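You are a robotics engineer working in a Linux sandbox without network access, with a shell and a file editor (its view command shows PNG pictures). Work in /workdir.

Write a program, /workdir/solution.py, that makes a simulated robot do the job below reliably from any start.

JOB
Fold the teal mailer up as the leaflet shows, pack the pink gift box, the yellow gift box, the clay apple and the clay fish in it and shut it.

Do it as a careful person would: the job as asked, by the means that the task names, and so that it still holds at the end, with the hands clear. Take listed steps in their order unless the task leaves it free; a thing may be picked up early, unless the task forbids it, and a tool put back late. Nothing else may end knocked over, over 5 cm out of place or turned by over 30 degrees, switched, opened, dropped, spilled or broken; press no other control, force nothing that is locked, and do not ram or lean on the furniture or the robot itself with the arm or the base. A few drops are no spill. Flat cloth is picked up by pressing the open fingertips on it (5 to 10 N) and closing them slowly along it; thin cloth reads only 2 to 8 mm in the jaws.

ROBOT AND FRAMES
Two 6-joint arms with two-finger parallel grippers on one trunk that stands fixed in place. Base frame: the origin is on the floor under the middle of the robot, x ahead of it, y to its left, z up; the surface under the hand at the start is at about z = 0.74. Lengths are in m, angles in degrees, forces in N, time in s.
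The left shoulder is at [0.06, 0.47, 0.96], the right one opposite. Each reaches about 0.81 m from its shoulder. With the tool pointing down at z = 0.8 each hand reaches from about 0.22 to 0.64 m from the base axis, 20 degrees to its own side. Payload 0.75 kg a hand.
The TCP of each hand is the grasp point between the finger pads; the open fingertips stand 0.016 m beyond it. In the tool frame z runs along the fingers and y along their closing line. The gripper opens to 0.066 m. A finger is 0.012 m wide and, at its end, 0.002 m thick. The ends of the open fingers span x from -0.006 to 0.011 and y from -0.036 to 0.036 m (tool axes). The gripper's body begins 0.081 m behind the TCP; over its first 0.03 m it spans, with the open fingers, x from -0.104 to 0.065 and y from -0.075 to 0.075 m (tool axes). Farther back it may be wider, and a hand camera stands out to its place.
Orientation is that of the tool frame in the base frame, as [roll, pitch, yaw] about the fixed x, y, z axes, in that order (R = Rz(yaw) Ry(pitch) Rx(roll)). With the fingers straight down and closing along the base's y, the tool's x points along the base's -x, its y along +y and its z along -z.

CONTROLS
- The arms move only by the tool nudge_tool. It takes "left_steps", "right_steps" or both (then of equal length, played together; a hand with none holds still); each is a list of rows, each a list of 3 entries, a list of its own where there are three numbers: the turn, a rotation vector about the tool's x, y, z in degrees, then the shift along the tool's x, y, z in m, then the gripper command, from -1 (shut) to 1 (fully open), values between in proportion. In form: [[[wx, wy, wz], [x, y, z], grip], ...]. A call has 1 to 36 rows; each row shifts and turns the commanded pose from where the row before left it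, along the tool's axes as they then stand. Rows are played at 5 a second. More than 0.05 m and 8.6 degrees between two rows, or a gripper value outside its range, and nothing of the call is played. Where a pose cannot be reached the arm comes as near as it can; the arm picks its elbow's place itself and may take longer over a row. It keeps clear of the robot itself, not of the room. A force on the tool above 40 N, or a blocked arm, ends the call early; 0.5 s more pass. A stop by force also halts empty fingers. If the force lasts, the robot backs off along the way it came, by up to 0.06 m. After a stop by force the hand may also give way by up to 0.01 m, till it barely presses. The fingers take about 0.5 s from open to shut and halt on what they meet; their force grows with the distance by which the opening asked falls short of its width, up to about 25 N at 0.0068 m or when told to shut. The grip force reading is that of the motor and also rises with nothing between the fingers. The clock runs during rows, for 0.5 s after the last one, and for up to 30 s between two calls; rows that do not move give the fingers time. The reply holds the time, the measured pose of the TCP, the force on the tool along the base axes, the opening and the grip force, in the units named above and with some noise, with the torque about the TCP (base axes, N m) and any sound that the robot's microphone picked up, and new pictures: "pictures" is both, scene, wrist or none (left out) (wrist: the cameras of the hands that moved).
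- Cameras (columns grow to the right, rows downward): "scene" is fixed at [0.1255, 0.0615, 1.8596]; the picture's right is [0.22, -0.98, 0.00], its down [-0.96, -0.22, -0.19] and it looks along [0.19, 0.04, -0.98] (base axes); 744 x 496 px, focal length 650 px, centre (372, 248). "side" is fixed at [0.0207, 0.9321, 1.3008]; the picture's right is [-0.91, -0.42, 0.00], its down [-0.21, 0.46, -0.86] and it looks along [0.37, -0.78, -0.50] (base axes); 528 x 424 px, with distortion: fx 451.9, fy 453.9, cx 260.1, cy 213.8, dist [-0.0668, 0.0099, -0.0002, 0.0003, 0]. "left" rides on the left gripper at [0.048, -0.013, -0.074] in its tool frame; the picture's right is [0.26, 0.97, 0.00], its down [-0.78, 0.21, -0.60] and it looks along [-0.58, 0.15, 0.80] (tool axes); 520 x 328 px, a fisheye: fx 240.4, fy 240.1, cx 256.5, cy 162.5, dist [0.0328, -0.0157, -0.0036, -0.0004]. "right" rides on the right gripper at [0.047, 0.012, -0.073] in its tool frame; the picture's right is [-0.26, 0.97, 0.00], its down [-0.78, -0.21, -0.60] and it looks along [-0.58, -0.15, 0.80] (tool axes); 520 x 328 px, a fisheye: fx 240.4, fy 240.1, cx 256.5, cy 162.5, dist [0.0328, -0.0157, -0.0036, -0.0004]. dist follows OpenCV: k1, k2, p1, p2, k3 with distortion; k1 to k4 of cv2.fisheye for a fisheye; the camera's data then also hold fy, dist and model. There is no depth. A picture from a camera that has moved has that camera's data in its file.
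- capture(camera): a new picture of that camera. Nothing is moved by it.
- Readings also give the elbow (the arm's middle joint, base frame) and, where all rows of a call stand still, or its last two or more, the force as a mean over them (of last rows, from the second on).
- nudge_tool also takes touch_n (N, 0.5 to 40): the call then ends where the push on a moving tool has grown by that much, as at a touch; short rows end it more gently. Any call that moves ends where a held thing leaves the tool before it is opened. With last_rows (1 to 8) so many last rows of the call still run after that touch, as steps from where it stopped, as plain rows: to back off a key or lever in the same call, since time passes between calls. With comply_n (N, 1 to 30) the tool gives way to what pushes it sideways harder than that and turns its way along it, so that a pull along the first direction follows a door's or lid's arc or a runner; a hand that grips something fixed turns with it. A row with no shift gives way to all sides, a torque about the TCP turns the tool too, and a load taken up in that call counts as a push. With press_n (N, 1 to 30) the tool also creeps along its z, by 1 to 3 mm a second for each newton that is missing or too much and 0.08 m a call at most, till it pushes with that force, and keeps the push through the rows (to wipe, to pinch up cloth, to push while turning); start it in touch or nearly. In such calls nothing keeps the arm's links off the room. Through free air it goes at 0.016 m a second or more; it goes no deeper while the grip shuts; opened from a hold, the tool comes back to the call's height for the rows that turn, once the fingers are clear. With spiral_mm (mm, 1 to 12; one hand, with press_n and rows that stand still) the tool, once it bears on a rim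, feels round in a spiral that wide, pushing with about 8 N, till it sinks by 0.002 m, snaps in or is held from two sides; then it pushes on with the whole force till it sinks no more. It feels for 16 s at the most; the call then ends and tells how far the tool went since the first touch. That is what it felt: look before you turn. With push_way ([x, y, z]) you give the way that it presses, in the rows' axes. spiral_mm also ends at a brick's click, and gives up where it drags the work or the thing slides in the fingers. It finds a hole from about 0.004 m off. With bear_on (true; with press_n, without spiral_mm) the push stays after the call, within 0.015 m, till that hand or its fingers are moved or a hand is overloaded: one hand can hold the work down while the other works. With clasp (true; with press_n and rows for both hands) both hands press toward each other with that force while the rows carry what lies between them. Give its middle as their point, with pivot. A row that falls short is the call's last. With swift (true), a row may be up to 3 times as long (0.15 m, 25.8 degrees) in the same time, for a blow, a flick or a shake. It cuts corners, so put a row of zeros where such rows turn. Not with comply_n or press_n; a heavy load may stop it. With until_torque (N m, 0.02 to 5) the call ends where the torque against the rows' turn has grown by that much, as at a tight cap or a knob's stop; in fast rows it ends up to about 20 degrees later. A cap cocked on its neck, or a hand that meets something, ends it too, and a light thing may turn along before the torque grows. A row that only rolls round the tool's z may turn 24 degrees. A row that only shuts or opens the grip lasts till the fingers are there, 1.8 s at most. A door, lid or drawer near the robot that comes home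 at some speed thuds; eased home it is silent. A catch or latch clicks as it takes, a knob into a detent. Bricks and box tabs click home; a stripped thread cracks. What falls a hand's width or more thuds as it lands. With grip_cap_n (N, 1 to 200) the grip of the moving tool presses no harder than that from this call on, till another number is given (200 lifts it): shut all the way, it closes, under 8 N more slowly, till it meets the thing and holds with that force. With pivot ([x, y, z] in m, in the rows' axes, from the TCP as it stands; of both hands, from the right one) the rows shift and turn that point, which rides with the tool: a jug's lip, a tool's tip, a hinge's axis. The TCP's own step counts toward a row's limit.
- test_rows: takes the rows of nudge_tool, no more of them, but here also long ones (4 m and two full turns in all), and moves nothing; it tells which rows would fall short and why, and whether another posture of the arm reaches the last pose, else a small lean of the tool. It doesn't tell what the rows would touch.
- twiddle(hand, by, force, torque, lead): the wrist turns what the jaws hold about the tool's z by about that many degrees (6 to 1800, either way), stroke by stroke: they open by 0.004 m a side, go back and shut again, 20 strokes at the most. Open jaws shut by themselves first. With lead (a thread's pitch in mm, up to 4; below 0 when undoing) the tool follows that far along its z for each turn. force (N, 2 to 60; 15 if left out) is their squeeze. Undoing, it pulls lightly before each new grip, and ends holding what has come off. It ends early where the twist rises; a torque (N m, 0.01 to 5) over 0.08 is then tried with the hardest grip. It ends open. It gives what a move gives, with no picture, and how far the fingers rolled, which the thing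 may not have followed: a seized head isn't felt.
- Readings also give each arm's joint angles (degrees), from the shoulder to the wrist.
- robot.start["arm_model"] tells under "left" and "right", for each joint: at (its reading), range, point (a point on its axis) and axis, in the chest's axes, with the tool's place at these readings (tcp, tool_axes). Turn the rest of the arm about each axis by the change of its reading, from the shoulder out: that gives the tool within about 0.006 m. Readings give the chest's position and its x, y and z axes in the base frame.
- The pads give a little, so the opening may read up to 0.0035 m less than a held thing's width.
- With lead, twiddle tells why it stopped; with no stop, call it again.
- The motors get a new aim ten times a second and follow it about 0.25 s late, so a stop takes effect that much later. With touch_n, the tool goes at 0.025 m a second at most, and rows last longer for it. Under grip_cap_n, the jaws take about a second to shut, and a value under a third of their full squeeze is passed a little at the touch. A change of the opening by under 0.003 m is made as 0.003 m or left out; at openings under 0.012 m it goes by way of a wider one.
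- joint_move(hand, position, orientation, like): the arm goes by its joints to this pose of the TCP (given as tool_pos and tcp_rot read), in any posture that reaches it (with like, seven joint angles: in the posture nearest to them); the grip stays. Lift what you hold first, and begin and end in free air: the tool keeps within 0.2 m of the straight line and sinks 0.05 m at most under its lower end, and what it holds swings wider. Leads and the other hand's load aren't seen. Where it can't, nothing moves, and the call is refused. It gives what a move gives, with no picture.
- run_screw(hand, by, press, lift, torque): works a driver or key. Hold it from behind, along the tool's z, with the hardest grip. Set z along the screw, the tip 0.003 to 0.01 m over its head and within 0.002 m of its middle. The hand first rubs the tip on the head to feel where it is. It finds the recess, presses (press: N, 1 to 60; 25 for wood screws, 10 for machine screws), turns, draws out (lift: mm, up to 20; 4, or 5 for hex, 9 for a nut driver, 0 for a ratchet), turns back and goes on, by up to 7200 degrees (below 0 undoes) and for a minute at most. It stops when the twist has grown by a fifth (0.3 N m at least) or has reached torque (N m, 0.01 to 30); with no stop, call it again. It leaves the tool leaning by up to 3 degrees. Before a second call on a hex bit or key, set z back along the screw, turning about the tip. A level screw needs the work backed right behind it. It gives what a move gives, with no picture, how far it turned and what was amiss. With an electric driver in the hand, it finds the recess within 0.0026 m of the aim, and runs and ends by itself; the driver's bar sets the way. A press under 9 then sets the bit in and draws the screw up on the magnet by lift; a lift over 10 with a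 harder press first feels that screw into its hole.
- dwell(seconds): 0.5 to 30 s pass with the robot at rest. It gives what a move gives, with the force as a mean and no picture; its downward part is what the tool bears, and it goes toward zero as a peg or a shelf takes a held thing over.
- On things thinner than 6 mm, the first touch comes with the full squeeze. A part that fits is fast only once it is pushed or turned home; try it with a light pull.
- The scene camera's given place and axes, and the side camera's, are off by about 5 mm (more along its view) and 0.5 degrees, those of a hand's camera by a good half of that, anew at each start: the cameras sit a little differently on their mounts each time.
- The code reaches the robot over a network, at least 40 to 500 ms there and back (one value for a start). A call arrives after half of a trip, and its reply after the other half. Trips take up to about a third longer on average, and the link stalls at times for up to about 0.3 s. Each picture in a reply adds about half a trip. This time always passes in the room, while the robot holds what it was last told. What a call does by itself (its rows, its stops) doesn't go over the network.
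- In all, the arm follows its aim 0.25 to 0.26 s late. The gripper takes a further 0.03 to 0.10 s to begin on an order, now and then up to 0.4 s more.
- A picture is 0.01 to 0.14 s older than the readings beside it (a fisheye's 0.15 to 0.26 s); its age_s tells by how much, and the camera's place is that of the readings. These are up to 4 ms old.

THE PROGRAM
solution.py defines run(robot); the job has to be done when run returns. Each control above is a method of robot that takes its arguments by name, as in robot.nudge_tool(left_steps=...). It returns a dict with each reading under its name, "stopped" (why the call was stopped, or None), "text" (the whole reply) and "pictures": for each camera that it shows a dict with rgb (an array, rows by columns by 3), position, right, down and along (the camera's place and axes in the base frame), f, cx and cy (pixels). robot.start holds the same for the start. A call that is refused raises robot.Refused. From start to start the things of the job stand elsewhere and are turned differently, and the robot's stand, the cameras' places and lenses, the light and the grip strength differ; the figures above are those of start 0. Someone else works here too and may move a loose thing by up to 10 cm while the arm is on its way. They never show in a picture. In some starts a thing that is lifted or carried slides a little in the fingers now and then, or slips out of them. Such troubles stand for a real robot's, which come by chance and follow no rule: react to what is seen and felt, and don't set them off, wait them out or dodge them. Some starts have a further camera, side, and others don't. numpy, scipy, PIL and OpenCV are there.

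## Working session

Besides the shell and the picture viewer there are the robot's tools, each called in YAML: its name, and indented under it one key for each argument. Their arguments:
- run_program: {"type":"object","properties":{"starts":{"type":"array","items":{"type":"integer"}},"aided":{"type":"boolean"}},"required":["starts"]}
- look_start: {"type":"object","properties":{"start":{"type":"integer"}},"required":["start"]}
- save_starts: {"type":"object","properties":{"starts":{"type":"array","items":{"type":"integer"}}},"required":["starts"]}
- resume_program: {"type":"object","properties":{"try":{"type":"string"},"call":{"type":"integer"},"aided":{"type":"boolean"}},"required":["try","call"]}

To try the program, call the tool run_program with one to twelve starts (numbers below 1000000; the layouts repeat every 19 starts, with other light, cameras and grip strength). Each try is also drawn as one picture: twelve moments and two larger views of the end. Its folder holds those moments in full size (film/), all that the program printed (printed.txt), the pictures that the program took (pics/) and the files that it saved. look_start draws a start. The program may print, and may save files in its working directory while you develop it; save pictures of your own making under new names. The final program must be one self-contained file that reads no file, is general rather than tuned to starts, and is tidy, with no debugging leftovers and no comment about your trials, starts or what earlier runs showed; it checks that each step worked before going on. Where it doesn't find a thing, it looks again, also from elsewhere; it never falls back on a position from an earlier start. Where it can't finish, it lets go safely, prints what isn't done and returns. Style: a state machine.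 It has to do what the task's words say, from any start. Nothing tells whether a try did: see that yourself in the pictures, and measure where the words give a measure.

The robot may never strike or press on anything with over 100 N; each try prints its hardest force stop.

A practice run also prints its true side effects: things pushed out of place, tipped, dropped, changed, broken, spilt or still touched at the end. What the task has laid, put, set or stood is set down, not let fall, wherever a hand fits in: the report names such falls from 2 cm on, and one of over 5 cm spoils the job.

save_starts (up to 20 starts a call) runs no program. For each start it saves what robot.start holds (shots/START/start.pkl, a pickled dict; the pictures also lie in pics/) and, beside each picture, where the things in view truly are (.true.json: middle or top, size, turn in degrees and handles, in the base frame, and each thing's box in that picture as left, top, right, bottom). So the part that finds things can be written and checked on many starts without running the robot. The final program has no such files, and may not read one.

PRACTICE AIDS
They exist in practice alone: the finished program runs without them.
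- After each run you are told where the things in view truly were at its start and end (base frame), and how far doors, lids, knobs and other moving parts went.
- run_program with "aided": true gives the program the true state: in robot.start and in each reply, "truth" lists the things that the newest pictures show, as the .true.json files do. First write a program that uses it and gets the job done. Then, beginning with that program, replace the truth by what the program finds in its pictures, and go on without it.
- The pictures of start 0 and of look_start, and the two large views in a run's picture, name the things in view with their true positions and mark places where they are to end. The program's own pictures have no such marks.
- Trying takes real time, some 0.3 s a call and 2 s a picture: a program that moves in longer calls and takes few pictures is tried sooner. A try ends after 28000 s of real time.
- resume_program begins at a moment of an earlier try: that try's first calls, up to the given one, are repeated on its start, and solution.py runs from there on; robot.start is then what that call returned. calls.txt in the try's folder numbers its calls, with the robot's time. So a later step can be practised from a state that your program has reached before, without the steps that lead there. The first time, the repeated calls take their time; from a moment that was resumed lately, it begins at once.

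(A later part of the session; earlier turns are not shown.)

View /workdir/view/a.png

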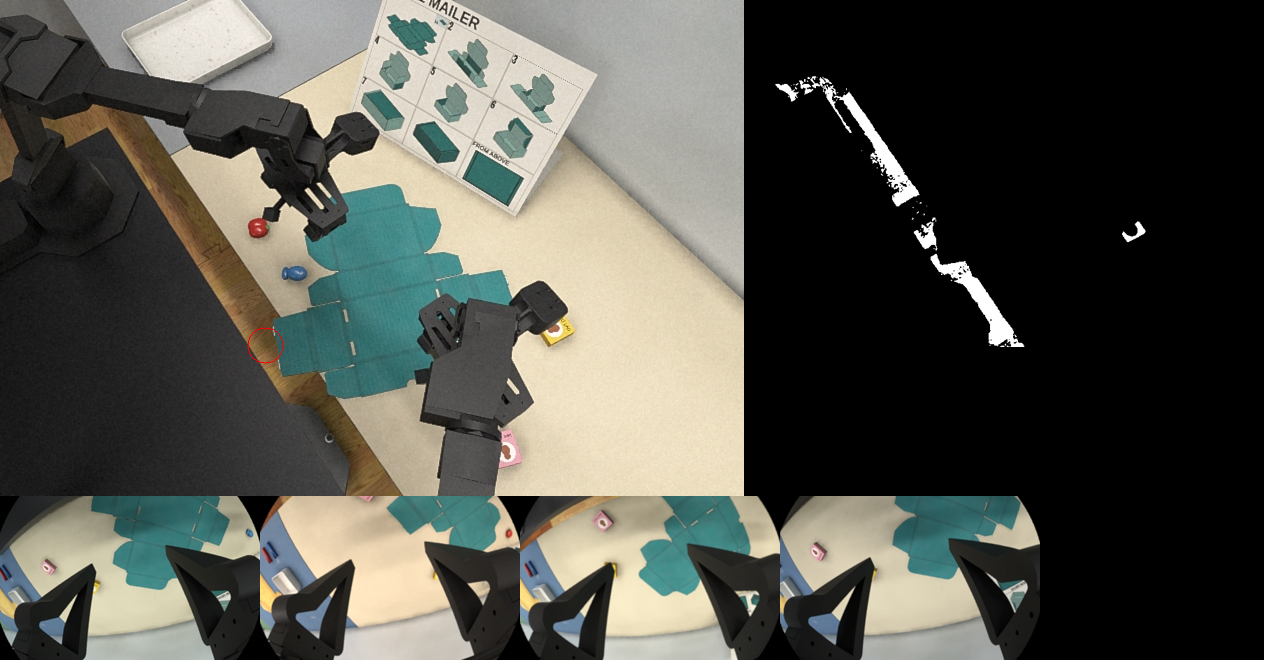

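```bash
cd /workdir && cat src/c_seeing.py
```

```text
# ---------------------------------------------------------------- pictures

BEIGE = vec(215, 205, 170)               # each picture's colours are scaled so that the table has this one
THING_HEIGHT = 19.0

Thing = namedtuple("Thing", "hue width length square")
Thing.__doc__ = "Bounds on the logs of green over red and of blue over green, the size, and whether it is a box."
THINGS = {
    "pink gift box": Thing(((-0.55, -0.16), (-0.12, 0.2)), 42, 52, True),
    "yellow gift box": Thing(((-0.32, 0.0), (-3, -0.5)), 42, 52, True),
    "clay fish": Thing(((0.13, 1.0), (0.06, 0.6)), 29, 48, False),
    "clay apple": Thing(((-3, -0.48), (-0.45, 0.2)), 38, 41, False),
}
Sighting = namedtuple("Sighting", "place heading")


def table_grid(centre, reach, cell, height=0.0):
    """Points on a level plane: x grows with the row and y with the column."""
    x, y = np.meshgrid(*(np.arange(-r, r + 0.1, cell) + c for c, r in zip(centre, reach)), indexing="ij")
    return np.stack([x, y, np.full_like(x, TABLE + height)], -1)


def edge_samples(spacing=7.0):
    """Points along all panels' edges, in flat coordinates: the points, the edges' directions and the panels."""
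    rows = []
    for number, panel in enumerate(PANELS.values()):
        for a, b in zip(panel.outline, np.roll(panel.outline, -1, 0)):
            count = int(np.ceil(np.linalg.norm(b - a) / spacing))
            rows += [(a + (b - a) * k / count, unit(b - a), number, k > 0) for k in range(count)]
    return tuple(np.array(column) for column in zip(*rows))


EDGE_POINTS, EDGE_WAYS, EDGE_PANELS, NO_CORNER = edge_samples()


class Shape:
    """The mailer at some place and with some folds."""

    def __init__(self, mailer, folds):
        self.mailer, self.folds = mailer, folds
        frames = [mailer @ frame for frame in panel_frames(folds).values()]
        self.origins, self.axes = np.array([f.origin for f in frames]), np.array([f.axes for f in frames])

    def __call__(self, points, panels=EDGE_PANELS):
        return np.einsum("nij,nj->ni", self.axes[panels], points) + self.origins[panels]

    def changed(self, change):
        """A copy with amounts added to x, y and yaw, and to folds by their names."""
        x, y = self.mailer.origin[:2] + [change.get("x", 0), change.get("y", 0)]
        return Shape(Frame.on_table(x, y, self.mailer.yaw + change.get("yaw", 0)),
                     {name: self.folds.get(name, 0.0) + change.get(name, 0) for name in PANELS})


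class View:
    """A picture with its lens, its camera's place in the base frame, and what its pixels show."""

    def __init__(self, picture):
        self.given = self.pose = Frame(np.array(picture["position"]) * 1000, Rotation.from_matrix(
            np.column_stack([picture["right"], picture["down"], picture["along"]])).as_matrix())
        self.focal, self.centre = vec(picture["f"], picture.get("fy", picture["f"])), vec(picture["cx"], picture["cy"])
        self.lens = picture["dist"] if picture.get("model") == "fisheye" else None
        rgb = cv2.GaussianBlur(picture["rgb"].astype(np.float32), (0, 0), 0.8)
        colours = self.sample(rgb, table_grid((420, 0), (150, 480), 6)).reshape(-1, 3)
        red, green, blue = colours.T
        colours = colours[(red > 70) & (green > 0.7 * red) & (green < 1.25 * red) & (blue > 0.55 * green)]
        if len(colours):
            rgb *= BEIGE / np.median(colours[colours[:, 0] > 0.8 * np.median(colours[:, 0])], 0)
        self.red = rgb[..., 0]
        self.hue = np.diff(np.log(rgb + 6), axis=2)
        self.teal = self.shows(((0.36, 3), (-0.25, 0.08)))
        self.black, self.dark = rgb.max(2) < 35, (rgb.max(2) < 88) & ~self.teal
        self.table = self.shows(((-0.16, 0.08), (-0.34, -0.08))) & ~self.dark
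        self.evidence = self.teal - 1.0 * ((self.red > 80) & ~self.teal)

    def shows(self, bounds):
        low, high = np.transpose(bounds)
        return np.all((self.hue > low) & (self.hue < high), axis=2)

    def project(self, points, pose=None):
        """The columns and rows at which points show; whole numbers are the middles of pixels."""
        p = (pose or self.pose).local(points)
        across = np.hypot(p[..., 0], p[..., 1]) + 1e-9
        if self.lens is None:
            radius = across / np.maximum(p[..., 2], 1)
        else:
            angle = np.minimum(np.arctan2(across, p[..., 2]), 1.35)
            radius = angle * np.polyval([*self.lens[::-1], 1], angle ** 2)
        return p[..., :2] * (radius / across)[..., None] * self.focal + self.centre - 0.5

    def sample(self, image, points):
        """The values that an image of this view has at a grid of points."""
        return self.pick(image, self.project(points))

    @staticmethod
    def pick(image, pixels):
        return cv2.remap(image.astype(np.float32), pixels.astype(np.float32), None, cv2.INTER_LINEAR)

    def draw(self, shape):
        """The pixels that a shape would cover."""
        mask = np.zeros(self.red.shape, np.uint8)
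        pixels = np.round(self.project(shape(EDGE_POINTS)) * 8).astype(np.int32)
        for outline in np.split(pixels, np.flatnonzero(np.diff(EDGE_PANELS)) + 1):
            cv2.fillPoly(mask, [outline], 1, shift=3)
        return mask

    def score(self, shape):
        """How many more teal pixels than other bright ones the shape covers, as an area in mm2."""
        scale = np.linalg.norm(self.pose.origin - shape.mailer.origin) / self.focal[0]
        return cv2.sumElems(cv2.copyTo(self.evidence, self.draw(shape)))[0] * scale ** 2

    def misfit(self, shape):
        """The share of the shape's pixels that are not teal, plus that of teal ones which stick out of it."""
        mask = self.draw(shape)
        inner, outer = cv2.erode(mask, np.ones((5, 5))) > 0, cv2.dilate(mask, np.ones((5, 5))) > 0
        blobs = cv2.connectedComponents(self.teal.astype(np.uint8))[1]
        joined = np.isin(blobs, blobs[inner & self.teal])
        wrong = np.sum(inner & self.table) + np.sum(joined & ~outer)
        return wrong / max(np.sum(inner & self.teal), 1)

    def marks(self, shape, reach):
        """Pairs points of the shape's outline with the nearest edges from teal to bright in the picture.

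        Gives the points and their panels, and the edges' pixels and normals.
        """
        middle = self.project(shape(EDGE_POINTS))
        along = self.project(shape(EDGE_POINTS + EDGE_WAYS)) - middle
        normals = along[:, ::-1] * (1, -1) / (np.linalg.norm(along, axis=1)[:, None] + 1e-9)
        covered = self.pick(self.draw(shape), middle[:, None] + normals[:, None] * vec(-2.2, 2.2)[:, None]) > 0.5
        normals[covered[:, 1]] *= -1
        face = np.sign(np.sum((self.project(shape(EDGE_POINTS + UP)) - middle) * normals, 1))
        points = EDGE_POINTS + face[:, None] * UP * BOARD / 2
        keep = (covered[:, 0] != covered[:, 1]) & NO_CORNER
        points, panels, normals = points[keep], EDGE_PANELS[keep], normals[keep]
        if not len(points):
            return points, panels, normals, normals
        steps = np.arange(-reach - 3, reach + 3.1, 0.5)
        start = self.project(shape(points, panels))
        lines = start[:, None] + normals[:, None] * steps[:, None]
        teal, red = self.pick(self.teal, lines), self.pick(self.red, lines)
        valid = (teal[:, :-12] > 0.5) & (teal[:, 12:] < 0.5) & (red[:, 12:] > np.maximum(red[:, :-12] + 35, 80))
        strength = valid * (red[:, 8:-4] - red[:, 4:-8]) / (1 + (steps[6:-6] / reach) ** 2)
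        around = strength.argmax(1)[:, None] + np.arange(13)
        rise = np.maximum(np.diff(np.take_along_axis(red, around, 1)), 0) ** 2 + 1e-9
        pixels = start + normals * (np.sum(rise * (steps[around[:, 1:]] - 0.25), 1) / rise.sum(1))[:, None]
        found = strength.max(1) > 10
        return points[found], panels[found], pixels[found], normals[found]

    def spot(self, name, centre=(430, 0), reach=(250, 590), level=0.0, cell=2.0):
        """Finds one of the things around a place, on a level; gives its middle and the way of its length."""
        thing = THINGS[name]
        colour = self.shows(thing.hue) & ~self.black
        heights = (1, THING_HEIGHT - 1) if thing.square else (7, 12)
        grids = [table_grid(centre, reach, cell, level + height) for height in heights]
        low, high = (self.sample(colour, grid) > 0.5 for grid in grids)
        plain = self.sample(self.table | self.teal, grids[0]) > 0.5
        hidden = self.sample(1 - self.dark, grids[0]) < 0.5
        _, blobs, stats, _ = cv2.connectedComponentsWithStats(
            cv2.morphologyEx((low | high).astype(np.uint8), cv2.MORPH_CLOSE, disc(4 / cell)))
        found = []
        for blob in 1 + np.flatnonzero(stats[1:, cv2.CC_STAT_AREA] * cell ** 2 > 350):
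            seen = hull(low & (blobs == blob)), hull(high & (blobs == blob))
            footprint, whole = seen[0] & seen[1], seen[0] | seen[1]
            points = grids[0][footprint > 0][:, :2]
            area = thing.width * thing.length * (1 if thing.square else 0.75)
            fullness = len(points) * cell ** 2 / area
            rim = cv2.dilate(whole, disc(9 / cell)) > cv2.dilate(whole, disc(3 / cell))
            if not 0.55 < fullness < 1.45 or np.mean(plain[rim]) < 0.55 or np.mean(high[footprint > 0]) < 0.4:
                continue
            middle, sides, angle = cv2.minAreaRect(points.astype(np.float32))
            way = angle + 90 * (sides[1] > sides[0])
            if not thing.square:
                middle, way = points.mean(0), bearing(np.linalg.eigh(np.cov(points.T))[1][:, 1])
            found.append((abs(fullness - 1) + np.mean(hidden[rim]), Sighting(vec(*middle, TABLE + level), way)))
        return min(found, key=lambda pair: pair[0])[1] if found else None


def disc(radius):
    return cv2.getStructuringElement(cv2.MORPH_ELLIPSE, (2 * int(round(radius)) + 1,) * 2)


def hull(mask):
    filled = np.zeros(mask.shape, np.uint8)
    if mask.any():
        cv2.fillConvexPoly(filled, cv2.convexHull(cv2.findNonZero(mask.astype(np.uint8))), 1)
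    return filled


def search(view, shape, turns, reach):
    """The best of all places within `reach` for the shape, turned by each of `turns`."""
    for _ in range(2):
        grid = table_grid(shape.mailer.origin[:2], (330 + reach,) * 2, 5.0)
        evidence, margin, options = view.sample(view.evidence, grid), int(reach / 5), []
        for yaw in turns:
            pattern = view.sample(view.draw(shape.changed({"yaw": yaw})), grid[margin:-margin, margin:-margin])
            _, score, _, (column, row) = cv2.minMaxLoc(cv2.matchTemplate(evidence, pattern, cv2.TM_CCORR))
            options.append((score, 5 * (row - margin), 5 * (column - margin), yaw))
        shape = shape.changed(dict(zip(("x", "y", "yaw"), max(options)[1:])))
        turns, reach = range(-4, 5, 2), 30
    return shape


def fit_edges(views, arrange, spreads, reaches):
    """Adjusts unknowns, each expected within its spread of zero, until the outlines lie on the pictures' edges.

    `arrange` turns the unknowns into the shape and the cameras' poses. Gives the unknowns, and the share of the
    outline's points that fit well.
    """
    def misses(values):
        shape, poses = arrange(values * spreads)
        return np.concatenate([np.sum((view.project(shape(points, panels), pose) - pixels) * normals, 1)
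                               for view, pose, (points, panels, pixels, normals) in zip(views, poses, marks)])

    values, identity = np.zeros(len(spreads)), np.eye(len(spreads))
    for reach in reaches:
        shape, poses = arrange(values * spreads)
        for view, pose in zip(views, poses):
            view.pose = pose
        marks = [view.marks(shape, reach) for view in views]
        left = misses(values)
        slopes = np.column_stack([(misses(values + row / 50) - left) * 50 for row in identity])
        for _ in range(8):
            weighted = slopes.T * 0.25 / (max(reach / 5, 0.7) ** 2 + left ** 2)
            step = -np.linalg.solve(weighted @ slopes + identity, weighted @ left + values)
            values, left = values + step, left + slopes @ step
    return values * spreads, np.sum(np.abs(left) < 1.5) / max(len(left), 30)


def follow(views, shape, loose, ranges):
    """Finds the shape again: folds in `ranges` may lie anywhere in theirs, those in `loose` near their values."""
    def best(name, changes):
        scores = [sum(view.score(shape.changed({name: change})) for view in views) - 2 * abs(change)
                  for change in changes]
        return shape.changed({name: changes[int(np.argmax(scores))]})

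    for stride in (8, 4):
        for name, (low, high) in ranges.items():
            shape = best(name, np.r_[0, np.arange(low, high + 1, stride) - shape.folds.get(name, 0)])
        for name, size in (("x", 0.5), ("y", 0.5), ("yaw", 0.25)):
            shape = best(name, np.arange(-4, 5) * stride * size)
    spreads = {"x": 6, "y": 6, "yaw": 3, **loose, **dict.fromkeys(ranges, 8)}
    poses = [view.pose for view in views]
    values, _ = fit_edges(views, lambda v: (shape.changed(dict(zip(spreads, v))), poses),
                          np.array(list(spreads.values()), float), (12, 8, 5, 3, 3))
    return shape.changed(dict(zip(spreads, values)))
```

```bash
cd /workdir && cat t29.py && cat mk
```

```text
"""picture code on saved starts: mailer search and things in scene and hand views"""
from dev import *
N=Counter()
for i in range(int(sys.argv[1]),int(sys.argv[2])):
    s=pickle.load(open('/workdir/shots/%d/start.pkl'%i,'rb')); o=[]
    for c in('scene','right','left'):
        T={t['name']:t for t in json.load(open('/workdir/shots/%d/pics/000_%s.true.json'%(i,c)))['things']}; v=View(s['pictures'][c])
        if c=='scene' and 'teal mailer' in T:
            m=T['teal mailer']; sh=search(v,Shape(Frame.on_table(360,0,-90),{}),range(-180,180,6),250); N['mailer']+=1
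            d=np.linalg.norm(sh.mailer.origin[:2]-A(m['centre'][:2])*1e3); a=wrap(sh.mailer.yaw-m['yaw'])
            if d>25 or abs(a)>6: o.append('mailer d%.0f a%.0f'%(d,a))
        for n in THINGS:
            at=v.spot(n,*(((480,0),(280,590)) if c=='scene' else ((450,v.pose.origin[1]),(250,240)))); t=T.get(n)
            if t is None:
                if at: o.append('%s:%s unlisted %s'%(c,n,at.place[:2].round()))
                continue
            b=t.get('box',[0,0,999,999]); N[c]+=1
            if at is None: o.append('%s:%s none'%(c,n)) if c=='scene' or (abs(t['centre'][1]*1e3-v.pose.origin[1])<210 and 230<t['centre'][0]*1e3 and b[0]>60 and b[2]<460 and b[1]>2 and b[3]<200) else 0
            elif np.linalg.norm(at.place[:2]-A(t['centre'][:2])*1e3)>(25 if c=='scene' else 60): o.append('%s:%s off %s'%(c,n,(at.place[:2]-A(t['centre'][:2])*1e3).round()))
    if o: print(i,i%19,'; '.join(o).replace(' gift box','').replace('clay ',''))
print(N)
#!/bin/bash
# builds the single-file solution.py from src
cd /workdir; python3 - <<'P'
import glob,re
s='\n\n\n'.join(open(f).read().strip('\n') for f in sorted(glob.glob('src/*.py')))+'\n'
open('solution.py','w').write(s); compile(s,'solution.py','exec'); print(len(s.split('\n')),'lines')
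P
```

```bash
cd /workdir && grep -n "spot(" src/*.py && cat src/c_watching.py
```

```text
src/c_seeing.py:150:    def spot(self, name, centre=(430, 0), reach=(250, 590), level=0.0, cell=2.0):
src/c_watching.py:144:                names = [name for name in names if not self.found(name, view.spot(name, *area))]
src/d_carrying.py:92:            at = self.view(SIDES[side]).spot(name, before.place[:2], (140, 140), cell=1.0)
src/d_carrying.py:151:        self.found(name, self.view(SIDES[side]).spot(name, at.place[:2], (140, 140), cell=1.0))
src/d_carrying.py:163:        self.found(name, self.view(SIDES[side]).spot(name, self.mailer.origin[:2], (100, 110), BOARD, cell=1.0))


# ---------------------------------------------------------------- looking

AHEAD = Frame.on_table(0, 0, -90)        # the axes of a mailer that squarely faces the robot
ASIDE = vec(240, -20, 130)               # where a hand can turn freely beside the mailer
NO_PUSH = np.zeros(3)
WATCHING = Way(vec(240, -30, 180), about_z(8) @ tool(90, 48, 180), OPEN, NO_PUSH)
BEHIND = Way(vec(235, 85, 150), about_z(34) @ tool(90, 55, 180), OPEN, NO_PUSH)
ABOVE = Way(vec(230, -30, 225), about_z(15) @ tool(90, 70, 180), OPEN, NO_PUSH)
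GAUGING = [Way(vec(200, -10, 230), tool(180, 22, 180)), Way(vec(250, 0, 110), tool(180, 52, 180)),
           Way(vec(160, 40, 120), tool(235, 10, 225)), Way(vec(160, -40, 140), tool(140, 4, 140)),
           Way(vec(140, -60, 110), tool(70, 16, 140)), BEHIND, WATCHING]
LOOKOUTS = [Way(vec(480, 310, 240), tool(90), OPEN, NO_PUSH), Way(vec(330, 400, 260), tool(90, 15, 90), OPEN, NO_PUSH),
            Way(vec(170, 330, 290), tool(90, 15, 90), OPEN, NO_PUSH)]
CAMERAS = {"right": 1, "left": -1, "scene": None}
SCENE_ERRORS = vec(5, 5, 10, 0.5, 0.5, 0.5)                                 # likely sizes, as true_pose takes them
ARM_ERRORS = vec(3, 3, 6, 0.3, 0.3, 0.3, 0.7, 0.7, 0.7, 4, 2, 4, 3, 3, 2)
LOOSE = {"front": 2, "back": 3, "lid": 3, "tuck": 2, "left wing": 2, "right wing": 2}


def mirrored(way, side):
    """A way that is written for the right side of the mailer, for that side or the left one."""
    flip = vec(side, 1, 1)
    return Way(None if way.tip is None else way.tip * flip,
               None if way.axes is None else way.axes * flip[:, None] * vec(1, side, 1),
               way.grip, None if way.push is None else way.push * flip)


def true_pose(view, errors):
    """Where a camera truly was, given the errors of its mount and, on a hand, of the arm's joints and base."""
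    pose = view.given @ Frame(errors[:3], turn(errors[3:6]))
    if view.arm is None:
        return pose
    true, read = view.arm.chain(view.joints + errors[6:12])[0], view.arm.chain(view.joints)[0]
    return Frame(errors[12:]) @ true @ read.inverse() @ pose


class Watcher(Hands):
    """Keeps track of the mailer's place and folds, and of what the arms' and cameras' data are off by."""

    def __init__(self, robot):
        super().__init__(robot)
        self.errors = dict.fromkeys(CAMERAS, np.zeros(len(ARM_ERRORS)))
        self.shape, self.things, self.latched, self.packed = None, {}, set(), set()
        self.expected = {}               # for the folds being worked: the least, the likely and the largest angle

    @property
    def mailer(self):
        return self.shape.mailer

    @property
    def folds(self):
        return {name: self.shape.folds.get(name, 0.0) for name in PANELS}

    @property
    def stance(self):
        """A place near the mailer's, square to the robot, which both hands can look at."""
        x, y, _ = self.mailer.origin
        return Frame.on_table(np.clip(x, 350, 390), np.clip(y * 0.7, -110, 110), -90)

    def assume(self, folds):
        self.shape = Shape(self.mailer, {**self.folds, **folds})

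    def go(self, frame, ways, **options):
        if not self.move(frame, ways, **options):
            raise Stopped(self.reply["stopped"] or "a pose was out of reach")

    def both(self, frame, ways, **options):
        """Moves the hands as each other's mirror image."""
        self.go(frame, {side: [mirrored(way, side) for way in ways] for side in SIDES}, **options)

    def view(self, camera):
        view = View(self.robot.capture(camera=camera)["pictures"][camera])
        view.camera, view.arm = camera, self.arms.get(CAMERAS[camera])
        view.joints = view.arm and view.arm.joints
        view.pose = true_pose(view, self.errors[camera])
        return view

    def calibrate(self, views):
        """Finds what the arms and cameras are off by from views of the flat blank; tells how well they fit."""
        def split(values):
            parts = np.split(values, np.cumsum([3, len(ARM_ERRORS), len(ARM_ERRORS)]))
            return self.shape.changed(dict(zip(("x", "y", "yaw"), parts[0]))), dict(zip(CAMERAS, parts[1:]))

        def arrange(values):
            shape, errors = split(values)
            return shape, [true_pose(view, errors[view.camera]) for view in views]

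        spreads = np.r_[15, 15, 2, ARM_ERRORS, ARM_ERRORS, SCENE_ERRORS]
        values, good = fit_edges(views, arrange, spreads, (36, 26, 18, 12, 8, 5, 3, 3))
        self.shape, self.errors = split(values)
        for arm in self.arms.values():
            _, offsets, arm.shift = np.split(self.errors[arm.name], [6, 12])
            arm.aim, arm.offsets = arm.aim + offsets - arm.offsets, offsets
        return good

    def gauge(self):
        """Takes pictures of the flat blank from many poses of the hands, and calibrates by them."""
        views = []
        for way in GAUGING:
            self.both(self.stance, [way], by_joints=True)
            views += [self.view("right"), self.view("left")]
        views.append(self.view("scene"))
        self.shape = search(views[-1], self.shape, range(-30, 31, 6), 120)
        return self.calibrate(views)

    def locate(self, views):
        """Finds the mailer again in views, of which the scene camera's is the last."""
        scene, ranges = views[-1], {name: (low, high) for name, (low, _, high) in self.expected.items()}
        worked = Shape(self.mailer, {**self.folds, **{name: mid for name, (_, mid, _) in self.expected.items()}})
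        fits = []
        for moved, guess in product((False, True), (worked, self.shape) if ranges else (worked,)):
            fits.append(follow(views, search(scene, guess, range(-60, 61, 6), 140) if moved else guess, LOOSE, ranges))
            if scene.misfit(fits[-1]) < 0.04:
                break
        self.shape, self.expected = min(fits, key=lambda fit: sum(view.misfit(fit) for view in views)), {}

    def look(self):
        """Looks at the mailer from both sides and from the top; after a fold, from further places that show it."""
        views = []
        for way in [ABOVE] * ("tuck" in self.expected) + [BEHIND] * bool(self.expected) + [WATCHING]:
            self.both(self.stance, [way], by_joints=True)
            if self.adrift:
                self.realign()
            views += [self.view("right"), self.view("left")]
        self.locate(views + [self.view("scene")])

    def found(self, name, at):
        """Notes where a thing was seen, if it was: on the table, or within the walls of the finished mailer."""
        if at and len(self.latched) == 2 and np.all(np.abs(self.mailer.local(at.place)[:2]) < (75, 48)):
            self.packed.add(name)
        elif at:
            self.things[name] = at
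        return bool(at)

    def seek(self, names):
        """Looks all over the table for things, from further places while one of them is missing."""
        for way in LOOKOUTS:
            self.both(AHEAD, [way], by_joints=True)
            for camera, side in reversed(CAMERAS.items()):
                view = self.view(camera)
                area = ((480, 0), (280, 590)) if side is None else ((450, view.pose.origin[1]), (250, 240))
                names = [name for name in names if not self.found(name, view.spot(name, *area))]
                if not names:
                    return
        raise Trouble(f"the {names[0]} is nowhere to be seen")
```

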